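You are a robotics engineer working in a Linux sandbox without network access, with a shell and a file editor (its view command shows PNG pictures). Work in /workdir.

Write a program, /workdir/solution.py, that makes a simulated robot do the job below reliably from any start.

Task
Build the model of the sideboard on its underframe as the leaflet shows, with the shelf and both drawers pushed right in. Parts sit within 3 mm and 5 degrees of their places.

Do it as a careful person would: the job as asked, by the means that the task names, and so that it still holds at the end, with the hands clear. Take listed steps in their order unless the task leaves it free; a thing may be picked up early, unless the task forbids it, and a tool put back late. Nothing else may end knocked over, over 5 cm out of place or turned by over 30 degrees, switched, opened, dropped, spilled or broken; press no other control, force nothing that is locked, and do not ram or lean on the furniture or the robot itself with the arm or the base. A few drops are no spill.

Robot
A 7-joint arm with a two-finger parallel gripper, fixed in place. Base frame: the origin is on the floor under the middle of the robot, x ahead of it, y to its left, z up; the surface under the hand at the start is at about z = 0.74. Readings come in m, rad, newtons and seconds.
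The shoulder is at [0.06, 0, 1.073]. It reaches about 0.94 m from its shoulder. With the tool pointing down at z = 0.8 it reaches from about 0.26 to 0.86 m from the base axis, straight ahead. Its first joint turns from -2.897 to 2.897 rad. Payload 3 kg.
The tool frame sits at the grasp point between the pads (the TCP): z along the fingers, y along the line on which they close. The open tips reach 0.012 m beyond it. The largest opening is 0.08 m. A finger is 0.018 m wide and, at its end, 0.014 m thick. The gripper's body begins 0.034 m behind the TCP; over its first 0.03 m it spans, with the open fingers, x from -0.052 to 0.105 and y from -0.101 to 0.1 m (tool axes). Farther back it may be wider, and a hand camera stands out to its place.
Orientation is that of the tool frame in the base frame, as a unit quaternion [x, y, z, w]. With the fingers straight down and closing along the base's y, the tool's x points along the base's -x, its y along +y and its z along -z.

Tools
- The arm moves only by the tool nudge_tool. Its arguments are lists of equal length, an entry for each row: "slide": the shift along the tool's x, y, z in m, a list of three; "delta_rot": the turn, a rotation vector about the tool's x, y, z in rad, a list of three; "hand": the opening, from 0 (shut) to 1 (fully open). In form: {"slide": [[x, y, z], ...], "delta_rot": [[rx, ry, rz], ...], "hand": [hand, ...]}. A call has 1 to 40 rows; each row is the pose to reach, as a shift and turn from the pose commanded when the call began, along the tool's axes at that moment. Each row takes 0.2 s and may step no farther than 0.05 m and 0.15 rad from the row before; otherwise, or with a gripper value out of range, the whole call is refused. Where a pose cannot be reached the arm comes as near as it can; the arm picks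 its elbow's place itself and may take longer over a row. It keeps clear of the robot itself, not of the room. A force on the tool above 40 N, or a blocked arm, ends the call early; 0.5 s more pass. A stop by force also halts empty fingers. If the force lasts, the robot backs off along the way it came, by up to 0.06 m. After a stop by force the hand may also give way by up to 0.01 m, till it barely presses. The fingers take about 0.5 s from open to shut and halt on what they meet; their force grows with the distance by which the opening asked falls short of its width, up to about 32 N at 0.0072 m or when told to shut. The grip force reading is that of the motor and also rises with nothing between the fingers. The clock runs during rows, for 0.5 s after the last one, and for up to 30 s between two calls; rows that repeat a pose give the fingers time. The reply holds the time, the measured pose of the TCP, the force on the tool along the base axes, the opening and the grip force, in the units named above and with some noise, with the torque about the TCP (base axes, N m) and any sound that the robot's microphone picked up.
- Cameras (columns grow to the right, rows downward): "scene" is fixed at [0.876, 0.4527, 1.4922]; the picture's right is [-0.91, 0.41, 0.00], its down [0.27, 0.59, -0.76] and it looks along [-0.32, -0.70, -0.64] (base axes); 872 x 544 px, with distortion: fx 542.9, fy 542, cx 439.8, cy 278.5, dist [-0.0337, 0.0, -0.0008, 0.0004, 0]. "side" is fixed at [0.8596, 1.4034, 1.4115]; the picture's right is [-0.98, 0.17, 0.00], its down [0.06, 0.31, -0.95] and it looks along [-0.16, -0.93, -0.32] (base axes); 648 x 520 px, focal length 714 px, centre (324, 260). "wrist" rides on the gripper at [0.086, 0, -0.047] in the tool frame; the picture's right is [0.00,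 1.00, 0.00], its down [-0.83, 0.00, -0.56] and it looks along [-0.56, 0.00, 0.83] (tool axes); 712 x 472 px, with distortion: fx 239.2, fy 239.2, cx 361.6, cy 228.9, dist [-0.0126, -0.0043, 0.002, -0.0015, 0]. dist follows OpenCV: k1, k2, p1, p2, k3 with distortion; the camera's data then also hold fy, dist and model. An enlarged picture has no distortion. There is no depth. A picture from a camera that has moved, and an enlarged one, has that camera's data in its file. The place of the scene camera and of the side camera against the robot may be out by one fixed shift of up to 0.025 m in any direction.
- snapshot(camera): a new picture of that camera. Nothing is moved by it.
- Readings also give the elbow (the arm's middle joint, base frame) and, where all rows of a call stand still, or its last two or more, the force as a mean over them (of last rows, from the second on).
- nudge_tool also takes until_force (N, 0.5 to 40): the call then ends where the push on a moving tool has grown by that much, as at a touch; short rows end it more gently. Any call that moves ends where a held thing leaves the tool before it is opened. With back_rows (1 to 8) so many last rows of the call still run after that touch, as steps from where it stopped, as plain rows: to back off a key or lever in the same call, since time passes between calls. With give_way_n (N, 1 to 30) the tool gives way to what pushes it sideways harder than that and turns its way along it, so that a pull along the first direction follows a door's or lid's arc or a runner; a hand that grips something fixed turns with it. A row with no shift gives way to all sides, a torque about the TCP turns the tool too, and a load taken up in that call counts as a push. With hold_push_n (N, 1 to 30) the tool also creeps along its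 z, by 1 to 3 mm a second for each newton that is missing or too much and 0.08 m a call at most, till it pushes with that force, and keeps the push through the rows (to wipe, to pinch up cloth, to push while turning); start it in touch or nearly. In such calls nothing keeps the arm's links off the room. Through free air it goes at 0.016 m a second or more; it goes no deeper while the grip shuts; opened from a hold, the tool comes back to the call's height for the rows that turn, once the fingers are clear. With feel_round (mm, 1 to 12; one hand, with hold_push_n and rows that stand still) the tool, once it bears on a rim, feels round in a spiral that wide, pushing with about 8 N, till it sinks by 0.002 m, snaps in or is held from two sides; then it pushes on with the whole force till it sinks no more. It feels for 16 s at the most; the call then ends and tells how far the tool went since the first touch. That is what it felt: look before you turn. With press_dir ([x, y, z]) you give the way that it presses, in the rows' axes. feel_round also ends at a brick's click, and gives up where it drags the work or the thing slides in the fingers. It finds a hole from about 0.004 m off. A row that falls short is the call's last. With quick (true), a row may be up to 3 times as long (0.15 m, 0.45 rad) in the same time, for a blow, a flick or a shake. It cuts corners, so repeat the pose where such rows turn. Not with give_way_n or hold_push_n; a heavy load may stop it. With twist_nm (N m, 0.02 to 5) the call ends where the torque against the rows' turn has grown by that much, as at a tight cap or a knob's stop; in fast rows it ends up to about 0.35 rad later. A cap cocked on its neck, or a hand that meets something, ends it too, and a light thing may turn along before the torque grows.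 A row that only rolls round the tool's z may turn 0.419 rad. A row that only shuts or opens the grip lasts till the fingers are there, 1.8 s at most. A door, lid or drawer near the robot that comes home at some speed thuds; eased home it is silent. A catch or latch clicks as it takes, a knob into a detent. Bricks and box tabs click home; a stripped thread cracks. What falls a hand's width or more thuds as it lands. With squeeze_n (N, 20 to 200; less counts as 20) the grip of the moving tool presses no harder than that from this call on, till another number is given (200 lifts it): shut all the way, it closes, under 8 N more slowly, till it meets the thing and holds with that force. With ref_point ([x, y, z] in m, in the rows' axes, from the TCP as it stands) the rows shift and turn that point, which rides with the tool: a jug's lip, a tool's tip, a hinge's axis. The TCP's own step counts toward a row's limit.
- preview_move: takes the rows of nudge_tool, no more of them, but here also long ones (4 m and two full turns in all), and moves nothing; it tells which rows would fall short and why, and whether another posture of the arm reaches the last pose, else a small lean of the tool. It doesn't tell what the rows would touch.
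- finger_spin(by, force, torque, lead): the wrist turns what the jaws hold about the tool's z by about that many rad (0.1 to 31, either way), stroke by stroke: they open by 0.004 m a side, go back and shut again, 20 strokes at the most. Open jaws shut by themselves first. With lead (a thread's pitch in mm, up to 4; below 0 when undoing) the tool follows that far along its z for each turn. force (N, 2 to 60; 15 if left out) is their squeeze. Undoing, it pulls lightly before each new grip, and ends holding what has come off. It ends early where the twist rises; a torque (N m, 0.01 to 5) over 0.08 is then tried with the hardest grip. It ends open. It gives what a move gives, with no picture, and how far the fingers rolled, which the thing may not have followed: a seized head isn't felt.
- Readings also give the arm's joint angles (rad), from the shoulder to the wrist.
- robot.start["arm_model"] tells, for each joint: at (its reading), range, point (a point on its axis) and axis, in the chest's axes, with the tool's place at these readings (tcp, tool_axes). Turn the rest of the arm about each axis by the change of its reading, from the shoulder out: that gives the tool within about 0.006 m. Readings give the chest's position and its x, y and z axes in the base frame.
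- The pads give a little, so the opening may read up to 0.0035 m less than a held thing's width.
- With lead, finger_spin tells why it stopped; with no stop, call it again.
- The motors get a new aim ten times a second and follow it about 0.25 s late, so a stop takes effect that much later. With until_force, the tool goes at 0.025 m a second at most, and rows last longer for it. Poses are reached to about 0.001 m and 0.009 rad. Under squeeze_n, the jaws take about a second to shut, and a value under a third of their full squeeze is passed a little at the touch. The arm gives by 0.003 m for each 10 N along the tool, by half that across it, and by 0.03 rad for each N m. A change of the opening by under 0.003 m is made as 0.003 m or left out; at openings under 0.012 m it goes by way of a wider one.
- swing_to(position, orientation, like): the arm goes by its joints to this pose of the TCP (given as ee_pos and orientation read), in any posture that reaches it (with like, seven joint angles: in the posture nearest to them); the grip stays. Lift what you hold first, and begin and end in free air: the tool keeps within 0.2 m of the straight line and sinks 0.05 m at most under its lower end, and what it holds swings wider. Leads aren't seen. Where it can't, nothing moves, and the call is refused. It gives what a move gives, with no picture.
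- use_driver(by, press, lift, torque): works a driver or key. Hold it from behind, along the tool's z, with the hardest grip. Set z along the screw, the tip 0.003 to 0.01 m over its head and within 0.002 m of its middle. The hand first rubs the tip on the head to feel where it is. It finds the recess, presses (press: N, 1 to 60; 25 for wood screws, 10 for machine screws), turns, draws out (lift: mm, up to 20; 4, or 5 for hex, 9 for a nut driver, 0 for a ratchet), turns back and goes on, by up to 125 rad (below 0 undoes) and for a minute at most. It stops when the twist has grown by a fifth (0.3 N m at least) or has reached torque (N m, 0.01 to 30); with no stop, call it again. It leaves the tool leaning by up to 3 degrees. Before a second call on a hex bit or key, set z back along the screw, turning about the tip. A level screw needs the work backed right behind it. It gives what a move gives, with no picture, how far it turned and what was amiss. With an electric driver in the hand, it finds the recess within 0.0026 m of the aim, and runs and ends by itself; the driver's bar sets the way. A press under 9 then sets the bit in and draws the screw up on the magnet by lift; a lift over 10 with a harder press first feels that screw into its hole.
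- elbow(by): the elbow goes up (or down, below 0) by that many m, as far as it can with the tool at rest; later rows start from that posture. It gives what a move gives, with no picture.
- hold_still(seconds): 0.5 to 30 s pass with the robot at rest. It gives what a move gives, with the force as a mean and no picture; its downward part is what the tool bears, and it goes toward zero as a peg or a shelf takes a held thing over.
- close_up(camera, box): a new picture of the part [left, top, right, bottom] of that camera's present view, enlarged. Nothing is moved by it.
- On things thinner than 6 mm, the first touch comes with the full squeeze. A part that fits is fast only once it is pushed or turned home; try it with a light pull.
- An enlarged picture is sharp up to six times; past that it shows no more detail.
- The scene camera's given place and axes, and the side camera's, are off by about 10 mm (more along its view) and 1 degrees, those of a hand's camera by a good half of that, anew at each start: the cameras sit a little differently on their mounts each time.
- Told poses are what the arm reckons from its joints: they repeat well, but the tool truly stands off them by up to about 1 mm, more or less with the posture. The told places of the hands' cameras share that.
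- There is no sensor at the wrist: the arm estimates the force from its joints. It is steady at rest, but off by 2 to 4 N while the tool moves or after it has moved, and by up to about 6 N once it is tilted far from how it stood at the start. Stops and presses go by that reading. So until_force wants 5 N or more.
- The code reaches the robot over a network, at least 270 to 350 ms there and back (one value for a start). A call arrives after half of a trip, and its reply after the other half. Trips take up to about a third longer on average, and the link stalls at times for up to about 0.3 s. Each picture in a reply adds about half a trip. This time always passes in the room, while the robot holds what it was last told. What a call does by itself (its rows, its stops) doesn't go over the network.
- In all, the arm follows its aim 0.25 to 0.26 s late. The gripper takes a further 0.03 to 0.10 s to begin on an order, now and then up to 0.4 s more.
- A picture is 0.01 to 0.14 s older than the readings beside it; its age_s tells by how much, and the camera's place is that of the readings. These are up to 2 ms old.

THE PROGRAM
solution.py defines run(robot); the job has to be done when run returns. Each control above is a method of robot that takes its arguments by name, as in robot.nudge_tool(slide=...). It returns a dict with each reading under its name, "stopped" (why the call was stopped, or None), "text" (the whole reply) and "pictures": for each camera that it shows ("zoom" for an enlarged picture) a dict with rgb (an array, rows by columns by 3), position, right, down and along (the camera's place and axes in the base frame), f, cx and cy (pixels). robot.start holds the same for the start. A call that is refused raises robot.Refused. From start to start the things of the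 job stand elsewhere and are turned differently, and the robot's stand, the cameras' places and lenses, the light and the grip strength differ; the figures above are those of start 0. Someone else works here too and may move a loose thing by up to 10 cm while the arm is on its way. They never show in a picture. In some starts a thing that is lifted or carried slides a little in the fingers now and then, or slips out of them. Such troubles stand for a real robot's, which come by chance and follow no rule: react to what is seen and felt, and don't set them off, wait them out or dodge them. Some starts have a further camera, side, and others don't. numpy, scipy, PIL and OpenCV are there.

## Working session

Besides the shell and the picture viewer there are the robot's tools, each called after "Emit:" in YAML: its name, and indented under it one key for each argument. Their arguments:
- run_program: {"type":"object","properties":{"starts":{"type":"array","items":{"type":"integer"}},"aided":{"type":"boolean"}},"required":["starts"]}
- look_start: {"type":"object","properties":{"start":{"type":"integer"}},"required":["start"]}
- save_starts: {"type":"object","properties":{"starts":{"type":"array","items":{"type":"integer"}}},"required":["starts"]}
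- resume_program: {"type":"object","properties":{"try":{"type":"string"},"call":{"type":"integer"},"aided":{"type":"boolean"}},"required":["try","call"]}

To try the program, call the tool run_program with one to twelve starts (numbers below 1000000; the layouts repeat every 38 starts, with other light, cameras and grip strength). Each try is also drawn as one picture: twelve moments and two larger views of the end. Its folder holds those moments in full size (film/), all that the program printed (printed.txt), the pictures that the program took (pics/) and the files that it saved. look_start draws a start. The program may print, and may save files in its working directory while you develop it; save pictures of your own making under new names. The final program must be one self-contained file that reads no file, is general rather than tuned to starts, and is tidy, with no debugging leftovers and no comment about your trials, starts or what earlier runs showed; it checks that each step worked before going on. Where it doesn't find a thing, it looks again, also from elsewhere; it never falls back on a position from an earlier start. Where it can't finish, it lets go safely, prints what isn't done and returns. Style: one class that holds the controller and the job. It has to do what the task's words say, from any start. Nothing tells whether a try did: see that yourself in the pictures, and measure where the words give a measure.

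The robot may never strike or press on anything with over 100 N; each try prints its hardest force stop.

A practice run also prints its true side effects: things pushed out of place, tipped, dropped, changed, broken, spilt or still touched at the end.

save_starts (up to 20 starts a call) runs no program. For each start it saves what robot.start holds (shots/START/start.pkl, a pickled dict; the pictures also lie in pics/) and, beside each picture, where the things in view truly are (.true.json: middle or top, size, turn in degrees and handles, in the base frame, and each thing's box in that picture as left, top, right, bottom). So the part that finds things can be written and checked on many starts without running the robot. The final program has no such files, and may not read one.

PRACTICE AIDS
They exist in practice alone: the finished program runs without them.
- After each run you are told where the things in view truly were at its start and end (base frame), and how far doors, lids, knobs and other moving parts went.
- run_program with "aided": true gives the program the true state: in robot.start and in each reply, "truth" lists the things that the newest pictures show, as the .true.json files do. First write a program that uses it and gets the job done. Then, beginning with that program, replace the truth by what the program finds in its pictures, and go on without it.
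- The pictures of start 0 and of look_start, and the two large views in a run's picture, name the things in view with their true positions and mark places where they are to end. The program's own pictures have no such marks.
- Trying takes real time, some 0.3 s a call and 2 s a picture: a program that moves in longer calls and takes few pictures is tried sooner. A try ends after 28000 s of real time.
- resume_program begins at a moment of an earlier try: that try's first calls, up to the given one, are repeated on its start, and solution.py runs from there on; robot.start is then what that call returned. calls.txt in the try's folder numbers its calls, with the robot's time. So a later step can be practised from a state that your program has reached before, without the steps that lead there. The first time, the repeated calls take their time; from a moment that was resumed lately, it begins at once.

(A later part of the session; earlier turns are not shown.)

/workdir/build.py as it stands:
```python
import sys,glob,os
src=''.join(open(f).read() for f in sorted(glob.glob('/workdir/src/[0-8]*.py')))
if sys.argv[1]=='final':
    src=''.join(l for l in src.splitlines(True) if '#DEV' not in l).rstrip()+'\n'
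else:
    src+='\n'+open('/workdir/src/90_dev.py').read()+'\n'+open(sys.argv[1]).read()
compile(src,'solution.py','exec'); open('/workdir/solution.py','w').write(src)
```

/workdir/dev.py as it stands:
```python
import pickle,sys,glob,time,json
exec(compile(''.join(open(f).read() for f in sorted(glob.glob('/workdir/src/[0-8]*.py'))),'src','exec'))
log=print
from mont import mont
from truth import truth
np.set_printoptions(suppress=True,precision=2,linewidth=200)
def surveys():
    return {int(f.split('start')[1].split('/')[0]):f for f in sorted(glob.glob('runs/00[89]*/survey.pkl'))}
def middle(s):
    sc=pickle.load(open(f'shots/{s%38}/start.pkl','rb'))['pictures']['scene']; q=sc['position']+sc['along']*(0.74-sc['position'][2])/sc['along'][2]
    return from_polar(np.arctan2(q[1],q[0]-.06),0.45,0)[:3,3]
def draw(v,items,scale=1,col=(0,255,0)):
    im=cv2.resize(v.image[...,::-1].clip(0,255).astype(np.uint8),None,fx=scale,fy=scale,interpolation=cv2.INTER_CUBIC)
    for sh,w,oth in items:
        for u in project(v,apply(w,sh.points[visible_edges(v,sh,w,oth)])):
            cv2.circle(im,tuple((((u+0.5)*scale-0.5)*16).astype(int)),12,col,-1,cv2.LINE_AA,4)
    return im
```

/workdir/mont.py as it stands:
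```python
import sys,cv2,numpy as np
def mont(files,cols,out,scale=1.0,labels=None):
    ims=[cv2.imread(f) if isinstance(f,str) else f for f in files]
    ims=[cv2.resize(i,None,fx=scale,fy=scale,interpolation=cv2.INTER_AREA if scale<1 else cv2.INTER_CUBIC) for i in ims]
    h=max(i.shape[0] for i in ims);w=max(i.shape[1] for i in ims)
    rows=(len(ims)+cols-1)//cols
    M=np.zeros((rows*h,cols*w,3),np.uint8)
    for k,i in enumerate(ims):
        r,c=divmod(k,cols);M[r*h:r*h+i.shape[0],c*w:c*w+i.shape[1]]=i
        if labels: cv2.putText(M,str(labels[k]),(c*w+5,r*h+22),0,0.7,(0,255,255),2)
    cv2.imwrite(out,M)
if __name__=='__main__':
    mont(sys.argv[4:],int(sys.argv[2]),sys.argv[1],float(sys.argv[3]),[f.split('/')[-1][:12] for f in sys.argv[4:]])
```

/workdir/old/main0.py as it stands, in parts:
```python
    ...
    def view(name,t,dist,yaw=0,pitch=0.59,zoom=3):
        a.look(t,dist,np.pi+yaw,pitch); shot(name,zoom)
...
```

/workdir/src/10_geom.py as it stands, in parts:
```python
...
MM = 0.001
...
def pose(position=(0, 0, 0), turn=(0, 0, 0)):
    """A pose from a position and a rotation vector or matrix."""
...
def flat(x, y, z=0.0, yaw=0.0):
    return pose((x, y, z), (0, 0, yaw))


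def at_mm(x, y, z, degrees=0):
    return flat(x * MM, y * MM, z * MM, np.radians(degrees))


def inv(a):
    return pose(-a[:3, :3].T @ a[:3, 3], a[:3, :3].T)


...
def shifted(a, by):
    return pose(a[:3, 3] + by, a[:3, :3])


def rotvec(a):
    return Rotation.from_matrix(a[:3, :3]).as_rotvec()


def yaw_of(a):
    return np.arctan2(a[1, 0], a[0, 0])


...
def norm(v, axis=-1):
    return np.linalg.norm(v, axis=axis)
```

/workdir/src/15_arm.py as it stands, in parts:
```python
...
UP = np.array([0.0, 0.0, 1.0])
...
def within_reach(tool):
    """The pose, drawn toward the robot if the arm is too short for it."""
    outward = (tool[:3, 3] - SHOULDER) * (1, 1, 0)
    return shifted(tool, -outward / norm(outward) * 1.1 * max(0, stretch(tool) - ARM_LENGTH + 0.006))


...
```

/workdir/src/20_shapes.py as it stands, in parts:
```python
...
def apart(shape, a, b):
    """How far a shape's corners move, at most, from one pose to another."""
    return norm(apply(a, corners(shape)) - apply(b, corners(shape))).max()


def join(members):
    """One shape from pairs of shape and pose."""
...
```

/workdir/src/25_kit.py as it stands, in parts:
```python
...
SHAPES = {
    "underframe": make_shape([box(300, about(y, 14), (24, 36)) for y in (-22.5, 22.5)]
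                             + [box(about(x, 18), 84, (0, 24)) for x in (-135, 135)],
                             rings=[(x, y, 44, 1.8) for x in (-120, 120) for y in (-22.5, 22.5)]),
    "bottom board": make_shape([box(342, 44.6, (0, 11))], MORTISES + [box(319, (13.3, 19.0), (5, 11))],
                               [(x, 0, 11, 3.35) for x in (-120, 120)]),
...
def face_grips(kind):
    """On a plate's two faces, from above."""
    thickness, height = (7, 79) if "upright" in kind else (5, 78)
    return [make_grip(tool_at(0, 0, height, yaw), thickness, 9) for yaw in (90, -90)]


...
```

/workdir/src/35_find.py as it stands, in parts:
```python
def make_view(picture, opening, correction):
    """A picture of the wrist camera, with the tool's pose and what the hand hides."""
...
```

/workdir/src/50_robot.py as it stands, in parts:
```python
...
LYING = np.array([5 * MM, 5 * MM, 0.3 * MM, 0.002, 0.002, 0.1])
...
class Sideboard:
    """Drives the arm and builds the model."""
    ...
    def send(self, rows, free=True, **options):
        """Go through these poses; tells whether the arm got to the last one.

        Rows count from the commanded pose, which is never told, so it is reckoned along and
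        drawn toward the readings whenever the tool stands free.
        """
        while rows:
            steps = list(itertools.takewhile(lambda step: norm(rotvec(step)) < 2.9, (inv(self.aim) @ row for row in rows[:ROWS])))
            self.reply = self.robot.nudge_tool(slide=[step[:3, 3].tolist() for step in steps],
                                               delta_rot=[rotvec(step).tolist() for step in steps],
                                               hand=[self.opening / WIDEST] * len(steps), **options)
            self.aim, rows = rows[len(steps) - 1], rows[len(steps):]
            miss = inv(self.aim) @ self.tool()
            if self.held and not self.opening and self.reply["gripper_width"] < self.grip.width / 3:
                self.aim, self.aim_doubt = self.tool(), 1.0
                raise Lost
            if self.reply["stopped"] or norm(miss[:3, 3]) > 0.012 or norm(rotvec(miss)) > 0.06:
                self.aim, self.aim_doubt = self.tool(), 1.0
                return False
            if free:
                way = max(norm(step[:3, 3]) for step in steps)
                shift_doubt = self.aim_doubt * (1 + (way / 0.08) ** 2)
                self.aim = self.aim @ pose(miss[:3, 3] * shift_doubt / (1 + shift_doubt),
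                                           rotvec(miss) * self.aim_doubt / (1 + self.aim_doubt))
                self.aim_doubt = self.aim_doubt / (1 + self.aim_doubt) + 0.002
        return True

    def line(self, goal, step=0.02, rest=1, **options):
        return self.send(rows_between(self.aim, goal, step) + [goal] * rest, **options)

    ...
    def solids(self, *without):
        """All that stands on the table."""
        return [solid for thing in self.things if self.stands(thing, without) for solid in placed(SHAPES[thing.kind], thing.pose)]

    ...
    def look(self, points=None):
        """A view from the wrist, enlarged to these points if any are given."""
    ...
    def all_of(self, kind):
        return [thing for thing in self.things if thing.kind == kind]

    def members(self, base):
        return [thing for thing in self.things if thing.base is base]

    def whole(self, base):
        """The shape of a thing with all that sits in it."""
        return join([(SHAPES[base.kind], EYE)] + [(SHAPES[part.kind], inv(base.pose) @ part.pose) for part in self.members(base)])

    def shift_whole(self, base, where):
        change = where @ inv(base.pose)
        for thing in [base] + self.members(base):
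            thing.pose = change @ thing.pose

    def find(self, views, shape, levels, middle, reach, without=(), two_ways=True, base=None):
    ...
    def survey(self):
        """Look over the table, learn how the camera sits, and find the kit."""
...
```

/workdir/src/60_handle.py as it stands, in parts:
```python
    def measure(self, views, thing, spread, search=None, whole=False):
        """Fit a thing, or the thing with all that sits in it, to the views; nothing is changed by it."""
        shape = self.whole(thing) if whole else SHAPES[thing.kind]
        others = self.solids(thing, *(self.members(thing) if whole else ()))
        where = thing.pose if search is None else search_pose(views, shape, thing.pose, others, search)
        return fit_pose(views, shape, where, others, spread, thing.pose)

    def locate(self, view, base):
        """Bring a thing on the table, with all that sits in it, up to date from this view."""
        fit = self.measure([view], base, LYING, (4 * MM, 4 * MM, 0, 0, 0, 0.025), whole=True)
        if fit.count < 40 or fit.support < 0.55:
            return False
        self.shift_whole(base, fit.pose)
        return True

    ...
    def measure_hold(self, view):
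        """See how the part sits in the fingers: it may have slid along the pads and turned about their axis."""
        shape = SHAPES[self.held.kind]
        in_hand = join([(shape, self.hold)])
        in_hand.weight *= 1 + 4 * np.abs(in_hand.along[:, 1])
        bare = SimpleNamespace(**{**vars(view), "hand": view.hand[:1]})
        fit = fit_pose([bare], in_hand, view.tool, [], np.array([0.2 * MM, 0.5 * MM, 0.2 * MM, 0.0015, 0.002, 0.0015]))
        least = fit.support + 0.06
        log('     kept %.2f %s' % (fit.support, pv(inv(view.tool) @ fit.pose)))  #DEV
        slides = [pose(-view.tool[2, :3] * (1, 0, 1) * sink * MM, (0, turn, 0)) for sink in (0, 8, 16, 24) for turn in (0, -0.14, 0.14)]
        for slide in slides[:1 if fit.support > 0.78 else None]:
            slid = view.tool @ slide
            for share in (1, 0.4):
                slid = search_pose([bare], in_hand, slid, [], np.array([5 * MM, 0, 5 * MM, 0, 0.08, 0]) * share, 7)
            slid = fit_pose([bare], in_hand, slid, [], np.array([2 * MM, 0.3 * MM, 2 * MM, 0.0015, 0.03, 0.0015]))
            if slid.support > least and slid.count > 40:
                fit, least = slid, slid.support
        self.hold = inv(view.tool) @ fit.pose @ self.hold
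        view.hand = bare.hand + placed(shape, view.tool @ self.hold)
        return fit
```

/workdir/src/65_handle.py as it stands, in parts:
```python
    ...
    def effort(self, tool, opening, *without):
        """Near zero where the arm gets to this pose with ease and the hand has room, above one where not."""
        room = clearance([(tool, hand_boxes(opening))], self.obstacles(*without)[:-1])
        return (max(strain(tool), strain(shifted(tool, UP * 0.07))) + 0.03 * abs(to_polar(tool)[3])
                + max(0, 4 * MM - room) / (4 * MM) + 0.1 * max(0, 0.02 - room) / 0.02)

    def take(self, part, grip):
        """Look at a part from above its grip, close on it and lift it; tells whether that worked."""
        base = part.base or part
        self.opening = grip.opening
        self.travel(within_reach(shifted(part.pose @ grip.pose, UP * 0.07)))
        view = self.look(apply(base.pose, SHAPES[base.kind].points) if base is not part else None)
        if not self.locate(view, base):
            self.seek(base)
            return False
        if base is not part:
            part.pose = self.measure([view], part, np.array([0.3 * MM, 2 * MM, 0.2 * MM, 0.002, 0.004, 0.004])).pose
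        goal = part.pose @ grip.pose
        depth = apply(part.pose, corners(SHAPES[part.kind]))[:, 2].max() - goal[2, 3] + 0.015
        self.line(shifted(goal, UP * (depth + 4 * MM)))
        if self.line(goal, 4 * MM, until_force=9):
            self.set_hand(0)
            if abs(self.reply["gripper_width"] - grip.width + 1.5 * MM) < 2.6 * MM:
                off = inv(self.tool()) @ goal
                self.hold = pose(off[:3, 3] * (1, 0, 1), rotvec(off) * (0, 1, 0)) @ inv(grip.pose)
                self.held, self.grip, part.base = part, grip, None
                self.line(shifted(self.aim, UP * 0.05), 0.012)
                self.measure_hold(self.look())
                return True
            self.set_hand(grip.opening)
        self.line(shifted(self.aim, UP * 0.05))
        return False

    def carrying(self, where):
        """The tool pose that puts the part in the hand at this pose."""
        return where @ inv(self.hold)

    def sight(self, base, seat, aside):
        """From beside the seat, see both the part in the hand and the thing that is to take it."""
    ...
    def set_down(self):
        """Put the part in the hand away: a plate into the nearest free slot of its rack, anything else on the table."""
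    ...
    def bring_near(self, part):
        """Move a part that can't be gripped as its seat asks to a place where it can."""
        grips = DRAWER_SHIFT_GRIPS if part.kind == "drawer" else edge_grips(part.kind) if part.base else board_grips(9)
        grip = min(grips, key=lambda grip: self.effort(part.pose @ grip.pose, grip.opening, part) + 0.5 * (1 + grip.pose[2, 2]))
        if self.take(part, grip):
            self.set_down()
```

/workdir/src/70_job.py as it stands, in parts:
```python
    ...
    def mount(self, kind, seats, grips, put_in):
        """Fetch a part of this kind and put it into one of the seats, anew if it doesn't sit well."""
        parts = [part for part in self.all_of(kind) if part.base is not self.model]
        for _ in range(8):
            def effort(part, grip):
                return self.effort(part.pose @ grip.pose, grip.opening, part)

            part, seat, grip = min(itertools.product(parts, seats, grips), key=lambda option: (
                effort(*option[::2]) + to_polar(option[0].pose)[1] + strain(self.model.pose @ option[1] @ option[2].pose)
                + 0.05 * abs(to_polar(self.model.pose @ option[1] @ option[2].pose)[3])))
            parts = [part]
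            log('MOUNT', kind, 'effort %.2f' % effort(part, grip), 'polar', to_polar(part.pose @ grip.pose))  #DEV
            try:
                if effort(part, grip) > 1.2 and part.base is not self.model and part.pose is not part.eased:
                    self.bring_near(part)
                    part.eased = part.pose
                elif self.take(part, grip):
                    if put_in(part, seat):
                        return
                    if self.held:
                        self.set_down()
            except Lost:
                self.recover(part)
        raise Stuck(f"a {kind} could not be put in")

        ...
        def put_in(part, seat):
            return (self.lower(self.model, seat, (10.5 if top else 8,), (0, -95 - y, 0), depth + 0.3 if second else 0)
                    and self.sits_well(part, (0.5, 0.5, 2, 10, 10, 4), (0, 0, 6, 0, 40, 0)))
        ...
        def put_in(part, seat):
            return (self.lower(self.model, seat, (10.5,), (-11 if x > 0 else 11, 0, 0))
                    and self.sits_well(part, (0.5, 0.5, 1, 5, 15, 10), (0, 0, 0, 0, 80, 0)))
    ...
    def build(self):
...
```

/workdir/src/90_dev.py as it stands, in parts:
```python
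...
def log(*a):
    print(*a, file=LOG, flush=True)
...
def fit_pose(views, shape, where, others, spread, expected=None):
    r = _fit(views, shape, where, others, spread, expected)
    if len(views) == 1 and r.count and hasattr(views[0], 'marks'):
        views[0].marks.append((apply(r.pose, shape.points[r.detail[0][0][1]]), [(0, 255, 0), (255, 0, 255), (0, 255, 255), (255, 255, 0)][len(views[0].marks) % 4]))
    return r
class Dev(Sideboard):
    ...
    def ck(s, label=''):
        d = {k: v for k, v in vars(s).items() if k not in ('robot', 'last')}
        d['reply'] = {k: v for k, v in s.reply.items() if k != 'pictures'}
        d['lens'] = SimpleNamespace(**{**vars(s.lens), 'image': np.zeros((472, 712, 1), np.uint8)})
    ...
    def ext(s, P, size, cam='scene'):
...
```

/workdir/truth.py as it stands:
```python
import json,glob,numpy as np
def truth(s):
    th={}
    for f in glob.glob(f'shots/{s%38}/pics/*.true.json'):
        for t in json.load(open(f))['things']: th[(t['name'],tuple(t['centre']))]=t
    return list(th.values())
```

View /workdir/v/a.png

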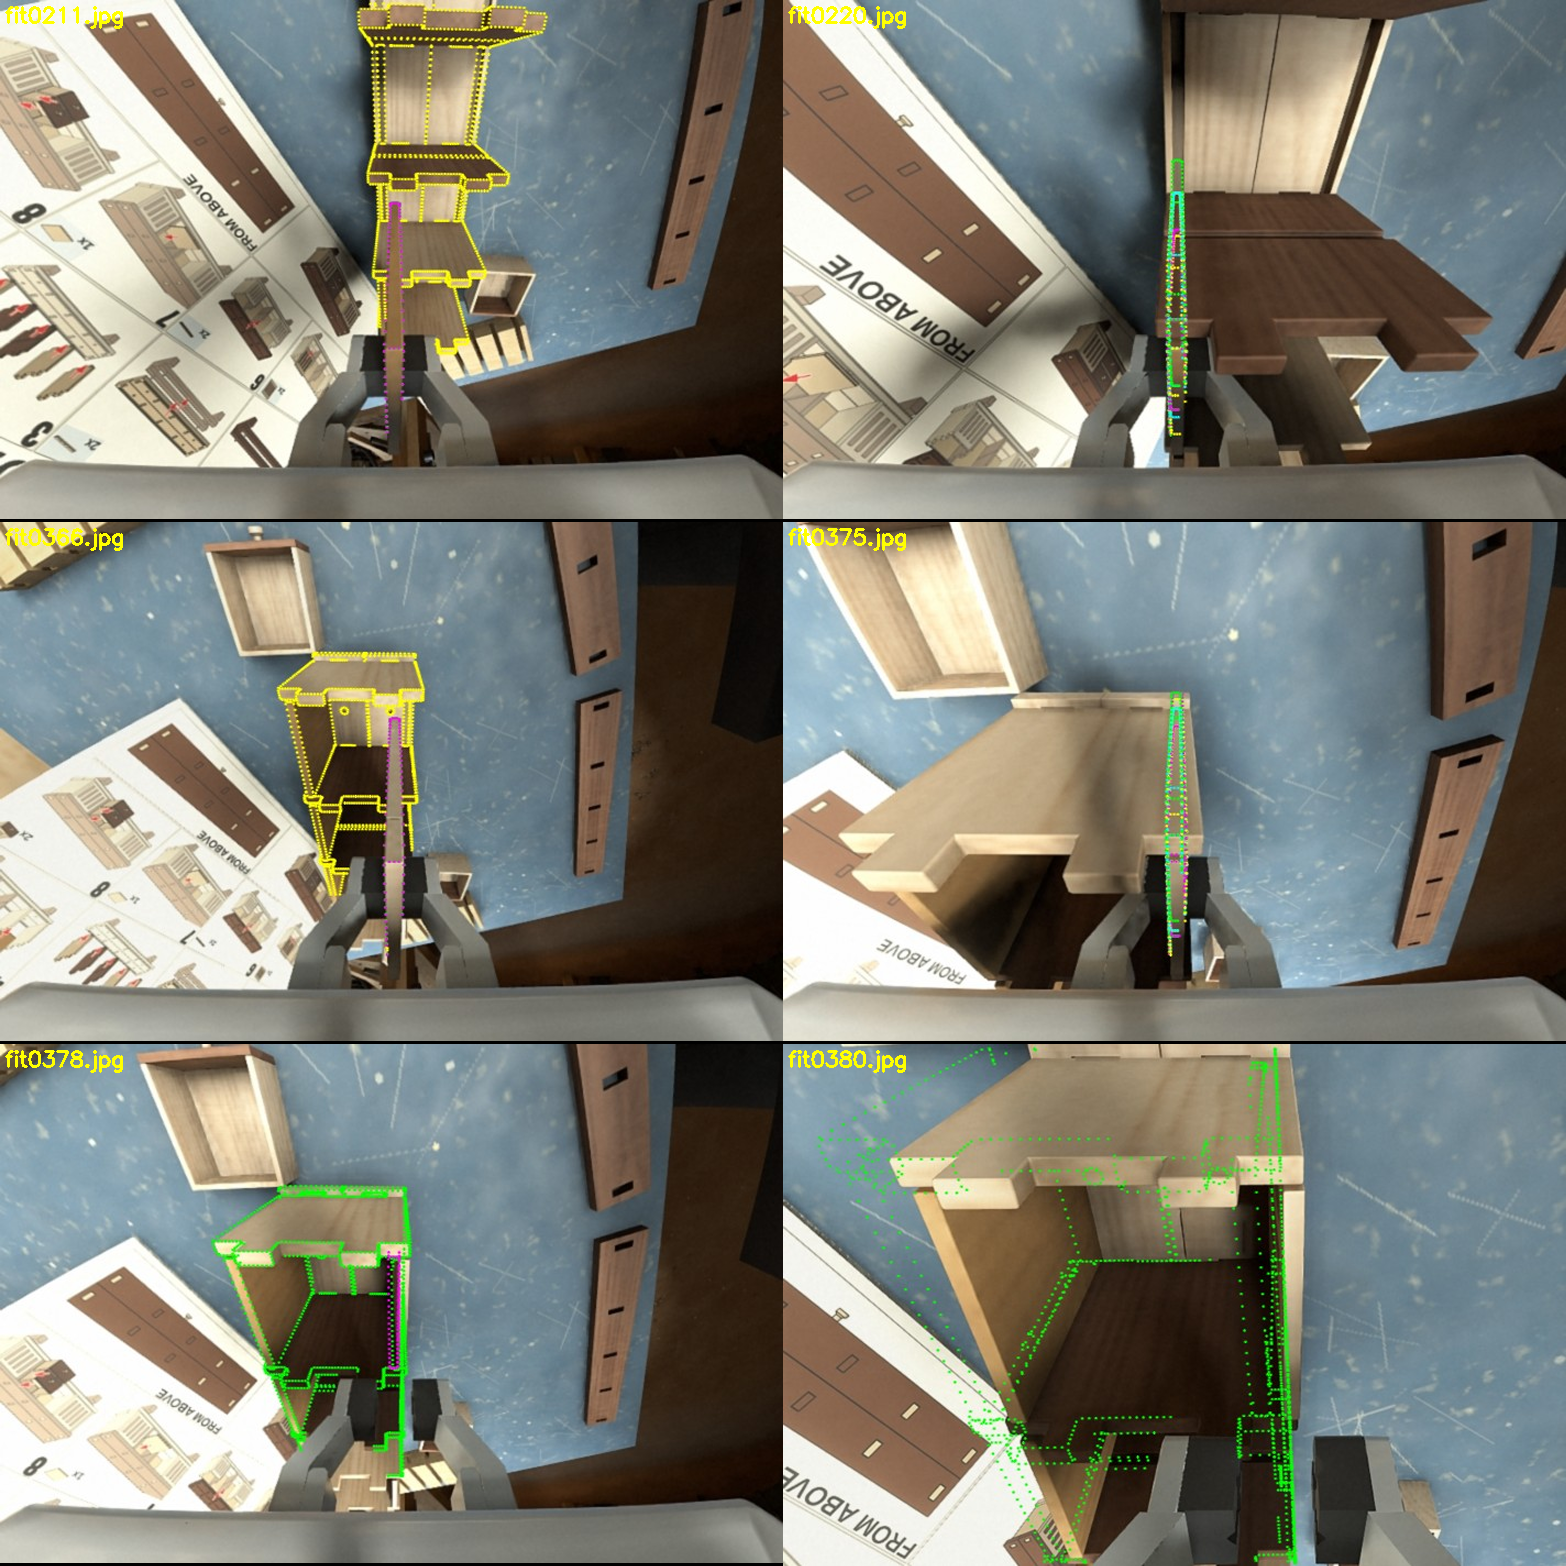

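```bash
cd /workdir && cat >> dev.py <<'EOF'
def load_pics(run):
    out=[]
    for f in sorted(glob.glob(f'runs/{run}/pics/*.json')):
        if 'true' in f: continue
        d=json.load(open(f)); d['file']=f[:-5]+'.png'; out.append(d)
    return out
def get_pic(d):
    p={k:(np.array(v) if isinstance(v,list) else v) for k,v in d.items()}; p['rgb']=cv2.imread(d['file'])[...,::-1]; return p
def job_at(f):
    j=Sideboard.__new__(Sideboard); vars(j).update(pickle.load(open(f,'rb'))); return j
def pv(a):
    return '[%s | %s]' % (' '.join('%.2f' % v for v in a[:3, 3] * 1e3), ' '.join('%.1f' % v for v in rotvec(a) * 1e3))
EOF
ls runs/018_start2/ck*; ls runs/018_start2/pics | tail -32 | grep png; cat runs/018_start2/pics/$(ls runs/018_start2/pics | grep json | tail -3 | head -1); df -h /workdir | tail -1; du -sh runs/018_start2
```

```text
runs/018_start2/ck0018.pkl
runs/018_start2/ck0048.pkl
runs/018_start2/ck0071.pkl
runs/018_start2/ck0090.pkl
runs/018_start2/ck0108.pkl
runs/018_start2/ck0126.pkl
runs/018_start2/ck0144.pkl
runs/018_start2/ck0181.pkl
runs/018_start2/ck0202.pkl
runs/018_start2/ck0223.pkl
runs/018_start2/ck0244.pkl
runs/018_start2/ck0283.pkl
runs/018_start2/ck0357.pkl
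386_wrist.png
388_wrist.png
398_wrist.png
401_wrist.png
403_zoom.png
408_wrist.png
410_wrist.png
420_wrist.png
423_wrist.png
425_zoom.png
427_wrist.png
429_wrist.png
431_wrist.png
433_wrist.png
435_wrist.png
436_zoom.png
{"position": [0.3871, 0.0356, 1.0776], "right": [-0.1114, 0.9938, 0.0019], "down": [0.8217, 0.091, 0.5626], "along": [0.559, 0.0642, -0.8267], "f": 239.2, "cx": 361.6, "cy": 228.9, "fy": 239.2, "dist": [-0.0126, -0.0043, 0.002, -0.0015, 0], "model": "radial", "age_s": 0.021}/dev/vda        252G  2.4G   79G   3% /
65M	runs/018_start2
```

```bash
cd /workdir && cat > q.py <<'EOF'
from dev import *
j=job_at('runs/018_start2/ck0357.pkl'); P={int(d['file'].split('/')[-1][:3]):d for d in load_pics('018_start2')}
m0=j.model.pose.copy(); print(pv(m0))
for t in j.members(j.model): print(t.kind,pv(inv(t.seat)@inv(m0)@t.pose))
d=[t for t in j.all_of('door') if t.base is not j.model][0]; d.base=j.model; d.seat=at_mm(120.5,-38.65,41,90); d.pose=m0@d.seat
ims=[]
for n in (423,425,427,429,431,433):
    v=make_view(get_pic(P[n]),0.0146,j.correction)
    a=j.measure([v],j.model,LYING,None,True); b=j.measure([v],j.model,LYING,(4*MM,4*MM,0,0,0,0.025),True)
    print(n,'%.2f'%a.support,pv(inv(m0)@a.pose),'%.2f'%b.support,pv(inv(m0)@b.pose))
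    if n in(423,425): ims.append(draw(v,[(j.whole(j.model),a.pose,[])],2)[100:,300:1100])
mont(ims,2,'v/a.png',1.0)
EOF
python3 q.py; awk '/STEP 11/,/STEP 12/' runs/018_start2/log.txt | grep -E "measure|TAP|LEFT" | cut -c1-130
```

```text
[648.95 62.23 739.04 | 1.2 1.4 -2007.5]
bottom board [0.03 0.17 0.03 | -0.0 -0.0 0.0]
bottom board [0.03 0.17 0.03 | 0.0 -0.0 0.0]
grooved upright [0.00 -0.00 0.03 | -0.0 -0.0 0.0]
grooved upright [0.33 0.11 0.03 | 0.0 -0.0 0.0]
upright [-0.33 -0.11 0.03 | 0.0 -0.0 0.0]
upright [-0.70 -0.23 0.03 | 0.0 -0.0 0.0]
upright [-0.69 -0.23 0.03 | 0.0 0.0 0.0]
door [-0.45 0.57 0.03 | 0.0 0.0 -0.0]
wide panel [-0.12 -0.46 0.03 | -0.0 0.0 -0.0]
narrow panel [-0.23 -0.11 0.03 | -0.0 -0.0 -0.0]
narrow panel [-0.34 0.22 0.03 | 0.0 -0.0 -0.0]
wide panel [0.46 -0.57 0.03 | -0.0 0.0 -0.0]
423 0.74 [-1.75 0.24 -0.07 | 1.9 0.0 -5.2] 0.75 [-1.73 0.32 -0.08 | 2.4 -0.1 -5.3]
425 0.65 [-2.35 0.14 0.37 | 1.6 3.3 -3.4] 0.65 [-2.26 0.14 0.35 | 1.7 2.9 -3.4]
427 0.86 [-1.50 1.04 -0.86 | 3.5 -1.1 -2.8] 0.86 [-1.51 1.03 -0.86 | 3.4 -1.0 -2.7]
429 0.86 [0.10 1.70 -0.90 | -1.0 -0.6 -2.2] 0.86 [0.10 1.70 -0.90 | -1.0 -0.6 -2.1]
431 0.83 [0.97 1.94 -0.78 | -1.2 0.2 -0.2] 0.83 [0.97 1.94 -0.78 | -1.2 0.2 -0.2]
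433 0.79 [-0.53 1.63 -0.79 | 0.3 -3.0 -4.9] 0.79 [-0.52 1.62 -0.78 | 0.3 -3.0 -4.8]
     measure panel rack+ sup 0.83 n895 d [-0.95 1.42 -0.01 | 1.7 0.9 -1.1] doubt [0.04 0.03 0.06 0.61 0.39 0.3 ]
     measure door sup 0.70 n90 d [-0.04 0.08 -0.02 | 0.6 0.1 -0.5] doubt [0.16 0.19 0.2  1.57 1.69 1.62]
     measure underframe+ sup 0.78 n907 d [-0.04 -0.29 -0.19 | -2.1 -1.6 2.2] doubt [0.11 0.11 0.13 0.96 0.91 0.7 ]
     TAP door rim 92.0 at 0.0 0.0 left -2.5
     TAP door rim 6.0 at 0.0 0.0 left -2.5
     LEFT 1.9
     measure underframe+ sup 0.81 n802 d [-0.01 0.16 -0.08 | 1.0 1.5 1.0] doubt [0.11 0.11 0.15 1.03 0.95 0.84]
     TAP door rim 92.0 at 0.0 0.0 left -2.4
     TAP door rim 6.0 at 0.0 0.0 left -2.9
     LEFT 1.7
     measure underframe+ sup 0.80 n809 d [0.25 0.03 -0.01 | -0.3 -0.7 -1.0] doubt [0.11 0.11 0.15 1.02 0.96 0.83]
     TAP door rim 92.0 at 0.0 0.0 left -2.5
     TAP door rim 6.0 at 0.0 0.0 left -3.0
     LEFT 1.7
     measure panel rack+ sup 0.86 n814 d [0.87 -1.14 0.09 | -1.2 1.4 0.1] doubt [0.08 0.07 0.11 1.14 0.73 0.65]
     TAP door rim 22.0 at 0.0 0.0 left -2.9
     LEFT 0.3
     measure panel rack+ sup 0.83 n894 d [0.24 -0.24 -0.13 | 0.2 0.3 -0.1] doubt [0.04 0.03 0.06 0.64 0.41 0.3 ]
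     measure door sup 0.69 n90 d [-0.06 0.44 0.03 | -0.6 -1.7 1.4] doubt [0.16 0.18 0.2  1.56 1.68 1.68]
     measure underframe+ sup 0.80 n906 d [-0.25 -0.09 -0.03 | -0.4 0.2 1.0] doubt [0.11 0.11 0.13 0.95 0.92 0.7 ]
     TAP door rim 92.0 at 0.0 0.0 left -2.8
     TAP door rim 6.0 at 0.0 0.0 left -2.6
     LEFT -0.5
     measure underframe+ sup 0.85 n835 d [0.24 0.17 -0.47 | 0.7 -0.0 -0.8] doubt [0.08 0.09 0.09 0.82 0.74 0.63]
     measure door sup 0.94 n51 d [0.02 0.15 -0.20 | -1.4 1.5 -1.4] doubt [0.47 0.53 0.62 3.94 5.1  3.25]
```

View /workdir/v/a.png

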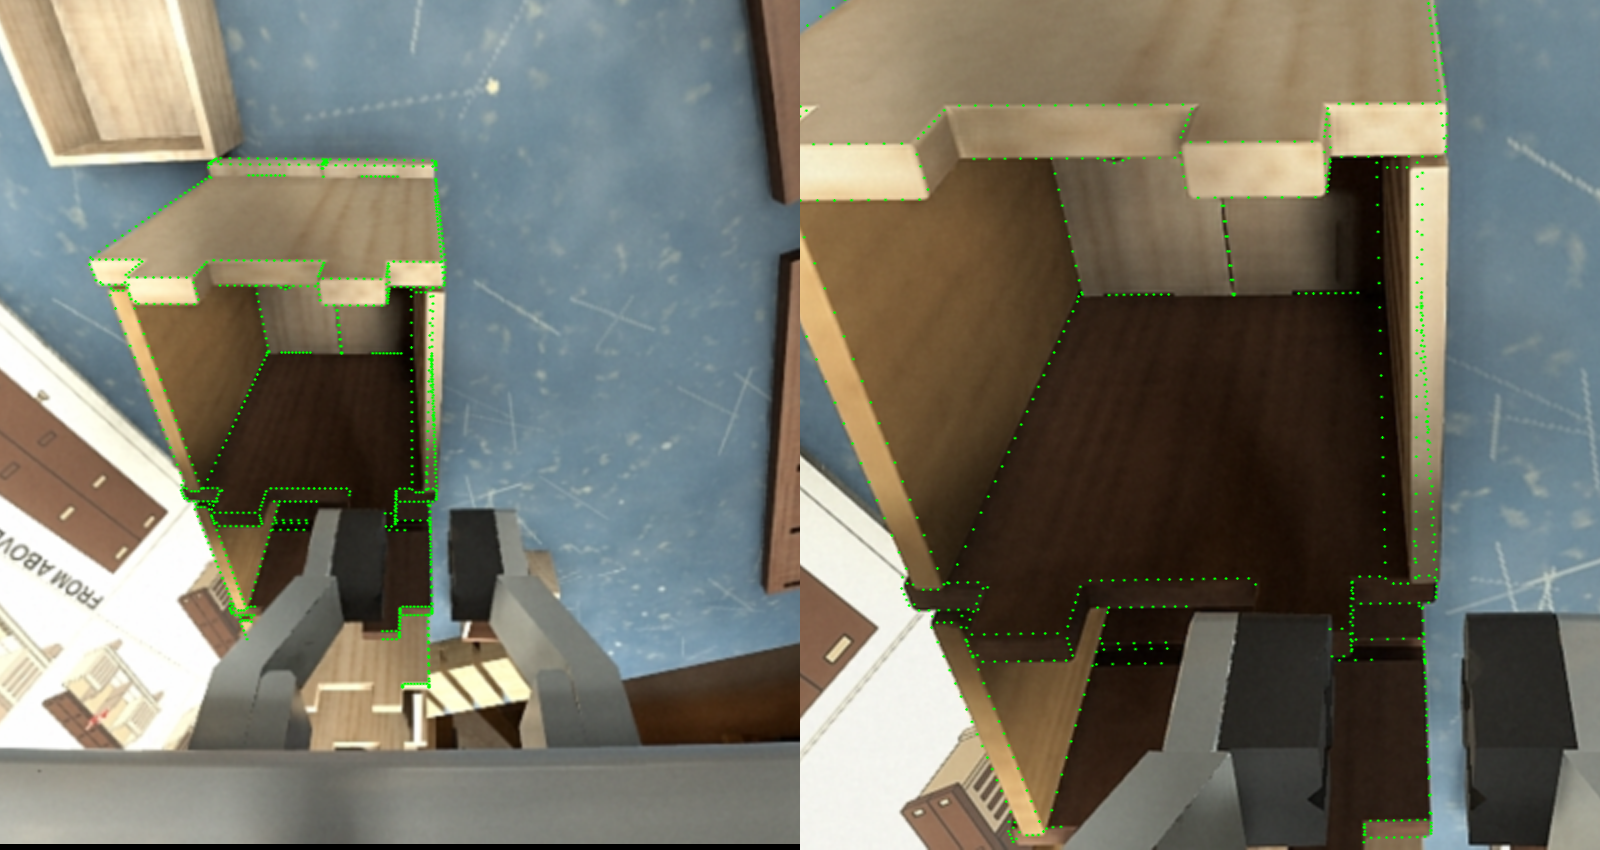

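```bash
cd /workdir && cat > sub.py <<'EOF'
def sub(f, a, b):
    f='/workdir/src/'+f; s=open(f).read(); assert s.count(a)==1, (f, a, s.count(a)); open(f,'w').write(s.replace(a,b))
EOF
python3 - <<'EOF'
from sub import sub
sub('50_robot.py','''        change = where @ inv(base.pose)
        for thing in [base] + self.members(base):
            thing.pose = change @ thing.pose
''','''        for part in self.members(base):
            part.pose = where @ inv(base.pose) @ part.pose
        base.pose = where
''')
sub('60_handle.py','''    def measure(self, views, thing, spread, search=None, whole=False):''','''    def measure(self, views, thing, spread, search=None, whole=False, expected=None):''')
sub('60_handle.py','''        return fit_pose(views, shape, where, others, spread, thing.pose)''','''        return fit_pose(views, shape, where, others, spread, thing.pose if expected is None else expected)''')
sub('60_handle.py','''        fit = self.measure([view], base, LYING, (4 * MM, 4 * MM, 0, 0, 0, 0.025), whole=True)
''','''        level = flat(*base.pose[:2, 3], self.table, yaw_of(base.pose))
        fit = self.measure([view], base, LYING, (4 * MM, 4 * MM, 0, 0, 0, 0.025), True, level)
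''')
sub('60_handle.py','''        fit = fit_pose([bare], in_hand, view.tool, [], np''','''        others = self.solids()
        fit = fit_pose([bare], in_hand, view.tool, others, np''')
sub('60_handle.py','''in_hand, slid, [], np.array([5''','''in_hand, slid, others, np.array([5''')
sub('60_handle.py','''in_hand, slid, [], np.array([2''','''in_hand, slid, others, np.array([2''')
sub('60_handle.py','''least = fit.support + 0.06''','''least = fit.support + 0.1''')
sub('65_handle.py','''                self.measure_hold(self.look())
                log('     LEFT''','''                if "board" in part.kind:
                    self.measure_hold(self.look())
                log('     LEFT''')
sub('65_handle.py','''                self.measure_hold(self.look())
                return True
''','''                self.measure_hold(self.look())
                return True
''')
sub('65_handle.py','''    def carrying(self, where):''','''    def has_slid(self):
        """Is the part in the hand far from where it was gripped?"""
        return apart(SHAPES[self.held.kind], self.hold, inv(self.grip.pose)) > 8 * MM

    def carrying(self, where):''')
sub('65_handle.py','''        if self.take(part, grip):
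            self.set_down()
''','''        if self.take(part, grip):
            self.set_down()
            part.eased = part.pose
''')
sub('70_job.py','''                    part.eased = part.pose
''','')
sub('70_job.py','''                    if put_in(part, seat):''','''                    if not self.has_slid() and put_in(part, seat):''')
sub('50_robot.py','''                raise Lost
''','''                log('LOST', self.reply['text'][-600:].replace('\\n', ' / '), self.reply['stopped'])  #DEV
                raise Lost
''')
EOF
cat > x/p1.py <<'EOF'
def probe(s):
    s.survey(); s.ck('surveyed')
    for k in range(22):
        kind=['grooved upright','door'][k%2]
        parts=[p for p in s.things if p.base is s.all_of(['upright rack','panel rack'][k%2])[0] and p.kind!='shelf']
        if not parts: continue
        part=min(parts,key=lambda p:p.seat[0,3]); grip=min(face_grips(part.kind),key=lambda g:s.effort(part.pose@g.pose,g.opening,part))
        log('CYCLE',k,part.kind)
        try:
            if not s.take(part,grip): continue
            if not s.has_slid():
                s.sight(s.model,at_mm(0,0,36.5,np.degrees(yaw_of(inv(s.model.pose)@part.pose))),(0,0,0.06))
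            log('SLID',s.has_slid())
            s.set_down()
        except Lost:
            s.things=[t for t in s.things if t is not part]; s.held=None; s.look(); s.line(within_reach(shifted(s.aim,UP*0.05)))
def main(s):
    if s.fixed['scene']['position'][1]>0.4 and 0: pass
    D=pickle.load(open('/workdir/layouts.pkl','rb')); k=min(D,key=lambda k:norm(D[k][0]-s.fixed['scene']['position'])); log('layout',k)
    if k in (1,6): return probe(s)
    s.build()
    s.ext(s.model.pose[:3,3]+[0,0,0.08],0.22)
EOF
python3 build.py x/p1.py
```

```text
(no output)
```

Emit:
run_program:
  starts: [0,2,6,1]

```text
start 0: the program ran to its end; ended at 878 s after 452 calls; force stops 0; side effects: none; picture: runs/019_start0/film.png
truly, at the start (base frame, m): model underframe middle [0.464, -0.271, 0.762], turned 49.0 degrees; bottom board middle [0.548, -0.023, 0.746], turned -136.0 degrees; top board middle [0.483, 0.018, 0.746], turned -137.0 degrees; bottom board middle [0.23, -0.359, 0.746], turned 48.0 degrees; top board middle [0.189, -0.275, 0.746], turned -132.0 degrees; upright middle [0.835, -0.076, 0.801], turned 156.0 degrees; upright middle [0.867, -0.09, 0.801], turned 156.0 degrees; grooved upright middle [0.771, -0.048, 0.801], turned 156.0 degrees; grooved upright middle [0.803, -0.062, 0.801], turned 156.0 degrees; upright middle [0.899, -0.105, 0.801], turned 156.0 degrees; wide back panel middle [0.269, -0.612, 0.795], turned -157.0 degrees; narrow back panel middle [0.282, -0.644, 0.795], turned -157.0 degrees; narrow back panel middle [0.296, -0.676, 0.795], turned -157.0 degrees; wide back panel middle [0.31, -0.708, 0.795], turned -157.0 degrees; striped model door middle [0.241, -0.547, 0.795], turned -157.0 degrees; striped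 model door middle [0.255, -0.58, 0.795], turned -157.0 degrees
truly, at the end (base frame, m): model underframe middle [0.487, -0.287, 0.762], turned 56.0 degrees; bottom board middle [0.468, -0.275, 0.781], turned -124.0 degrees; top board middle [0.468, -0.274, 0.878], turned -124.0 degrees; bottom board middle [0.505, -0.299, 0.781], turned 56.0 degrees; top board middle [0.505, -0.299, 0.878], turned 56.0 degrees; upright middle [0.529, -0.222, 0.83], turned 56.0 degrees; upright middle [0.576, -0.151, 0.83], turned -124.0 degrees; grooved upright middle [0.486, -0.287, 0.83], turned -124.0 degrees; grooved upright middle [0.443, -0.352, 0.83], turned 56.0 degrees; upright middle [0.396, -0.423, 0.83], turned 56.0 degrees; wide back panel middle [0.585, -0.208, 0.828], turned 56.0 degrees; narrow back panel middle [0.54, -0.276, 0.828], turned 56.0 degrees; narrow back panel middle [0.497, -0.341, 0.828], turned 56.0 degrees; wide back panel middle [0.452, -0.409, 0.828], turned -124.0 degrees; striped model door middle [0.516, -0.163, 0.828], turned -124.0 degrees; striped model door middle [0.383, -0.363, 0.828], turned -124.0 degrees
Stopped: the drawer doesn't go right in. Not done: lower drawer, upper drawer.

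start 2: the program ran to its end; ended at 709 s after 378 calls; force stops 0; side effects: none; picture: runs/019_start2/film.png
truly, at the start (base frame, m): model underframe middle [0.648, 0.061, 0.762], turned -114.0 degrees; bottom board middle [0.472, 0.245, 0.745], turned 85.0 degrees; top board middle [0.376, 0.231, 0.746], turned -94.0 degrees; bottom board middle [0.459, -0.133, 0.746], turned 92.0 degrees; top board middle [0.376, -0.153, 0.746], turned -87.0 degrees; upright middle [0.688, 0.419, 0.801], turned 179.0 degrees; upright middle [0.723, 0.418, 0.801], turned 179.0 degrees; grooved upright middle [0.618, 0.421, 0.801], turned 179.0 degrees; grooved upright middle [0.653, 0.42, 0.801], turned 179.0 degrees; upright middle [0.758, 0.418, 0.801], turned 179.0 degrees; wide back panel middle [0.721, -0.312, 0.795], turned -98.0 degrees; narrow back panel middle [0.756, -0.318, 0.795], turned -98.0 degrees; narrow back panel middle [0.79, -0.323, 0.795], turned -98.0 degrees; wide back panel middle [0.825, -0.328, 0.795], turned -98.0 degrees; striped model door middle [0.652, -0.302, 0.795], turned -98.0 degrees; striped model door middle [0.687, -0.307, 0.795], turned -98.0 degrees
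truly, at the end (base frame, m): model underframe middle [0.649, 0.061, 0.762], turned -115.0 degrees; bottom board middle [0.628, 0.071, 0.781], turned -115.0 degrees; top board middle [0.376, 0.231, 0.746], turned -94.0 degrees; bottom board middle [0.669, 0.052, 0.781], turned 65.0 degrees; top board middle [0.376, -0.153, 0.746], turned -87.0 degrees; upright middle [0.681, 0.132, 0.83], turned 65.0 degrees; upright middle [0.717, 0.209, 0.83], turned 65.0 degrees; grooved upright middle [0.649, 0.061, 0.83], turned -115.0 degrees; grooved upright middle [0.616, -0.01, 0.83], turned 65.0 degrees; upright middle [0.581, -0.087, 0.83], turned -115.0 degrees; wide back panel middle [0.729, 0.156, 0.828], turned 65.0 degrees; narrow back panel middle [0.695, 0.083, 0.828], turned 65.0 degrees; narrow back panel middle [0.672, 0.008, 0.828], turned 65.0 degrees; wide back panel middle [0.628, -0.062, 0.828], turned -115.0 degrees; striped model door middle [0.669, 0.185, 0.828], turned -115.0 degrees; striped model door middle [0.559, -0.03, 0.828], turned -115.0 degrees
Stopped: a door could not be put in. Not done: door, back top board, front top board, shelf, lower drawer, upper drawer.

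start 6: the program ran to its end; ended at 117 s after 49 calls; force stops 0; side effects: none; picture: runs/019_start6/film.png
truly, at the start (base frame, m): model underframe middle [0.435, -0.483, 0.762], turned 66.0 degrees; bottom board middle [0.456, -0.206, 0.746], turned -140.0 degrees; top board middle [0.368, -0.159, 0.746], turned -138.0 degrees; bottom board middle [0.144, -0.518, 0.746], turned 45.0 degrees; top board middle [0.108, -0.44, 0.746], turned -129.0 degrees; upright middle [0.733, -0.238, 0.801], turned 122.0 degrees; upright middle [0.751, -0.268, 0.801], turned 122.0 degrees; grooved upright middle [0.696, -0.179, 0.801], turned 122.0 degrees; grooved upright middle [0.714, -0.208, 0.801], turned 122.0 degrees; upright middle [0.77, -0.298, 0.801], turned 122.0 degrees; wide back panel middle [0.129, -0.77, 0.795], turned -151.0 degrees; narrow back panel middle [0.146, -0.801, 0.795], turned -151.0 degrees; narrow back panel middle [0.163, -0.832, 0.795], turned -151.0 degrees; wide back panel middle [0.18, -0.862, 0.795], turned -151.0 degrees; striped model door middle [0.096, -0.709, 0.795], turned -151.0 degrees; striped model door middle [0.112, -0.74, 0.795], turned -151.0 degrees
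truly, at the end (base frame, m): model underframe middle [0.435, -0.483, 0.762], turned 66.0 degrees; bottom board middle [0.456, -0.206, 0.746], turned -140.0 degrees; top board middle [0.368, -0.159, 0.746], turned -138.0 degrees; bottom board middle [0.144, -0.518, 0.746], turned 45.0 degrees; top board middle [0.108, -0.44, 0.746], turned -129.0 degrees; upright middle [0.733, -0.238, 0.801], turned 122.0 degrees; upright middle [0.751, -0.268, 0.801], turned 122.0 degrees; grooved upright middle [0.696, -0.179, 0.801], turned 122.0 degrees; grooved upright middle [0.714, -0.208, 0.801], turned 122.0 degrees; upright middle [0.77, -0.298, 0.801], turned 122.0 degrees; wide back panel middle [0.129, -0.77, 0.795], turned -151.0 degrees; narrow back panel middle [0.146, -0.801, 0.795], turned -151.0 degrees; narrow back panel middle [0.163, -0.832, 0.795], turned -151.0 degrees; wide back panel middle [0.18, -0.862, 0.795], turned -151.0 degrees; striped model door middle [0.096, -0.709, 0.795], turned -151.0 degrees; striped model door middle [0.112, -0.74, 0.795], turned -151.0 degrees
Traceback (most recent call last):
  File "solution.py", line 1359, in run
    main(job)
    ~~~~^^^^^
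  File "solution.py", line 1383, in main
    if k in (1,6): return probe(s)
                          ~~~~~^^^
  File "solution.py", line 1373, in probe
    if not s.take(part,grip): continue
           ~~~~~~^^^^^^^^^^^
  File "solution.py", line 956, in take
    self.seek(base)
    ~~~~~~~~~^^^^^^
  File "solution.py", line 917, in seek
    raise Stuck(f"the {base.kind} was not found again")
<run_path>.Stuck: the panel rack was not found again

start 1: the program ran to its end; ended at 379 s after 180 calls; force stops 0; side effects: model door is still touched; picture: runs/019_start1/film.png
truly, at the start (base frame, m): model underframe middle [0.552, -0.007, 0.762], turned -87.0 degrees; bottom board middle [0.41, 0.226, 0.746], turned -92.0 degrees; top board middle [0.34, 0.195, 0.746], turned -90.0 degrees; bottom board middle [0.42, -0.233, 0.746], turned 86.0 degrees; top board middle [0.315, -0.184, 0.745], turned 83.0 degrees; upright middle [0.555, 0.395, 0.801], turned 174.0 degrees; upright middle [0.59, 0.391, 0.801], turned 174.0 degrees; grooved upright middle [0.485, 0.402, 0.801], turned 174.0 degrees; grooved upright middle [0.52, 0.398, 0.801], turned 174.0 degrees; upright middle [0.625, 0.388, 0.801], turned 174.0 degrees; wide back panel middle [0.603, -0.383, 0.795], turned -101.0 degrees; narrow back panel middle [0.637, -0.389, 0.795], turned -101.0 degrees; narrow back panel middle [0.672, -0.396, 0.795], turned -101.0 degrees; wide back panel middle [0.706, -0.403, 0.795], turned -101.0 degrees; striped model door middle [0.534, -0.37, 0.795], turned -101.0 degrees; striped model door middle [0.568, -0.376, 0.795], turned -101.0 degrees
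truly, at the end (base frame, m): model underframe middle [0.552, -0.007, 0.762], turned -87.0 degrees; bottom board middle [0.41, 0.226, 0.746], turned -92.0 degrees; top board middle [0.34, 0.195, 0.746], turned -90.0 degrees; bottom board middle [0.42, -0.233, 0.746], turned 86.0 degrees; top board middle [0.315, -0.184, 0.745], turned 83.0 degrees; upright middle [0.555, 0.395, 0.801], turned 174.0 degrees; upright middle [0.59, 0.391, 0.801], turned 174.0 degrees; grooved upright middle [0.486, 0.402, 0.801], turned 174.0 degrees; grooved upright middle [0.52, 0.398, 0.801], turned 174.0 degrees; upright middle [0.625, 0.388, 0.801], turned 174.0 degrees; wide back panel middle [0.603, -0.383, 0.795], turned -101.0 degrees; narrow back panel middle [0.637, -0.39, 0.795], turned -101.0 degrees; narrow back panel middle [0.672, -0.396, 0.795], turned -101.0 degrees; wide back panel middle [0.706, -0.403, 0.795], turned -101.0 degrees; striped model door middle [0.535, -0.371, 0.833], turned -101.0 degrees; striped model door middle [0.569, -0.377, 0.795], turned -101.0 degrees
Traceback (most recent call last):
  File "solution.py", line 1359, in run
    main(job)
    ~~~~^^^^^
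  File "solution.py", line 1383, in main
    if k in (1,6): return probe(s)
                          ~~~~~^^^
  File "solution.py", line 1377, in probe
    s.set_down()
    ~~~~~~~~~~^^
  File "solution.py", line 1093, in set_down
    raise Stuck(f"the {part.kind} doesn't go into its rack")
<run_path>.Stuck: the door doesn't go into its rack
```

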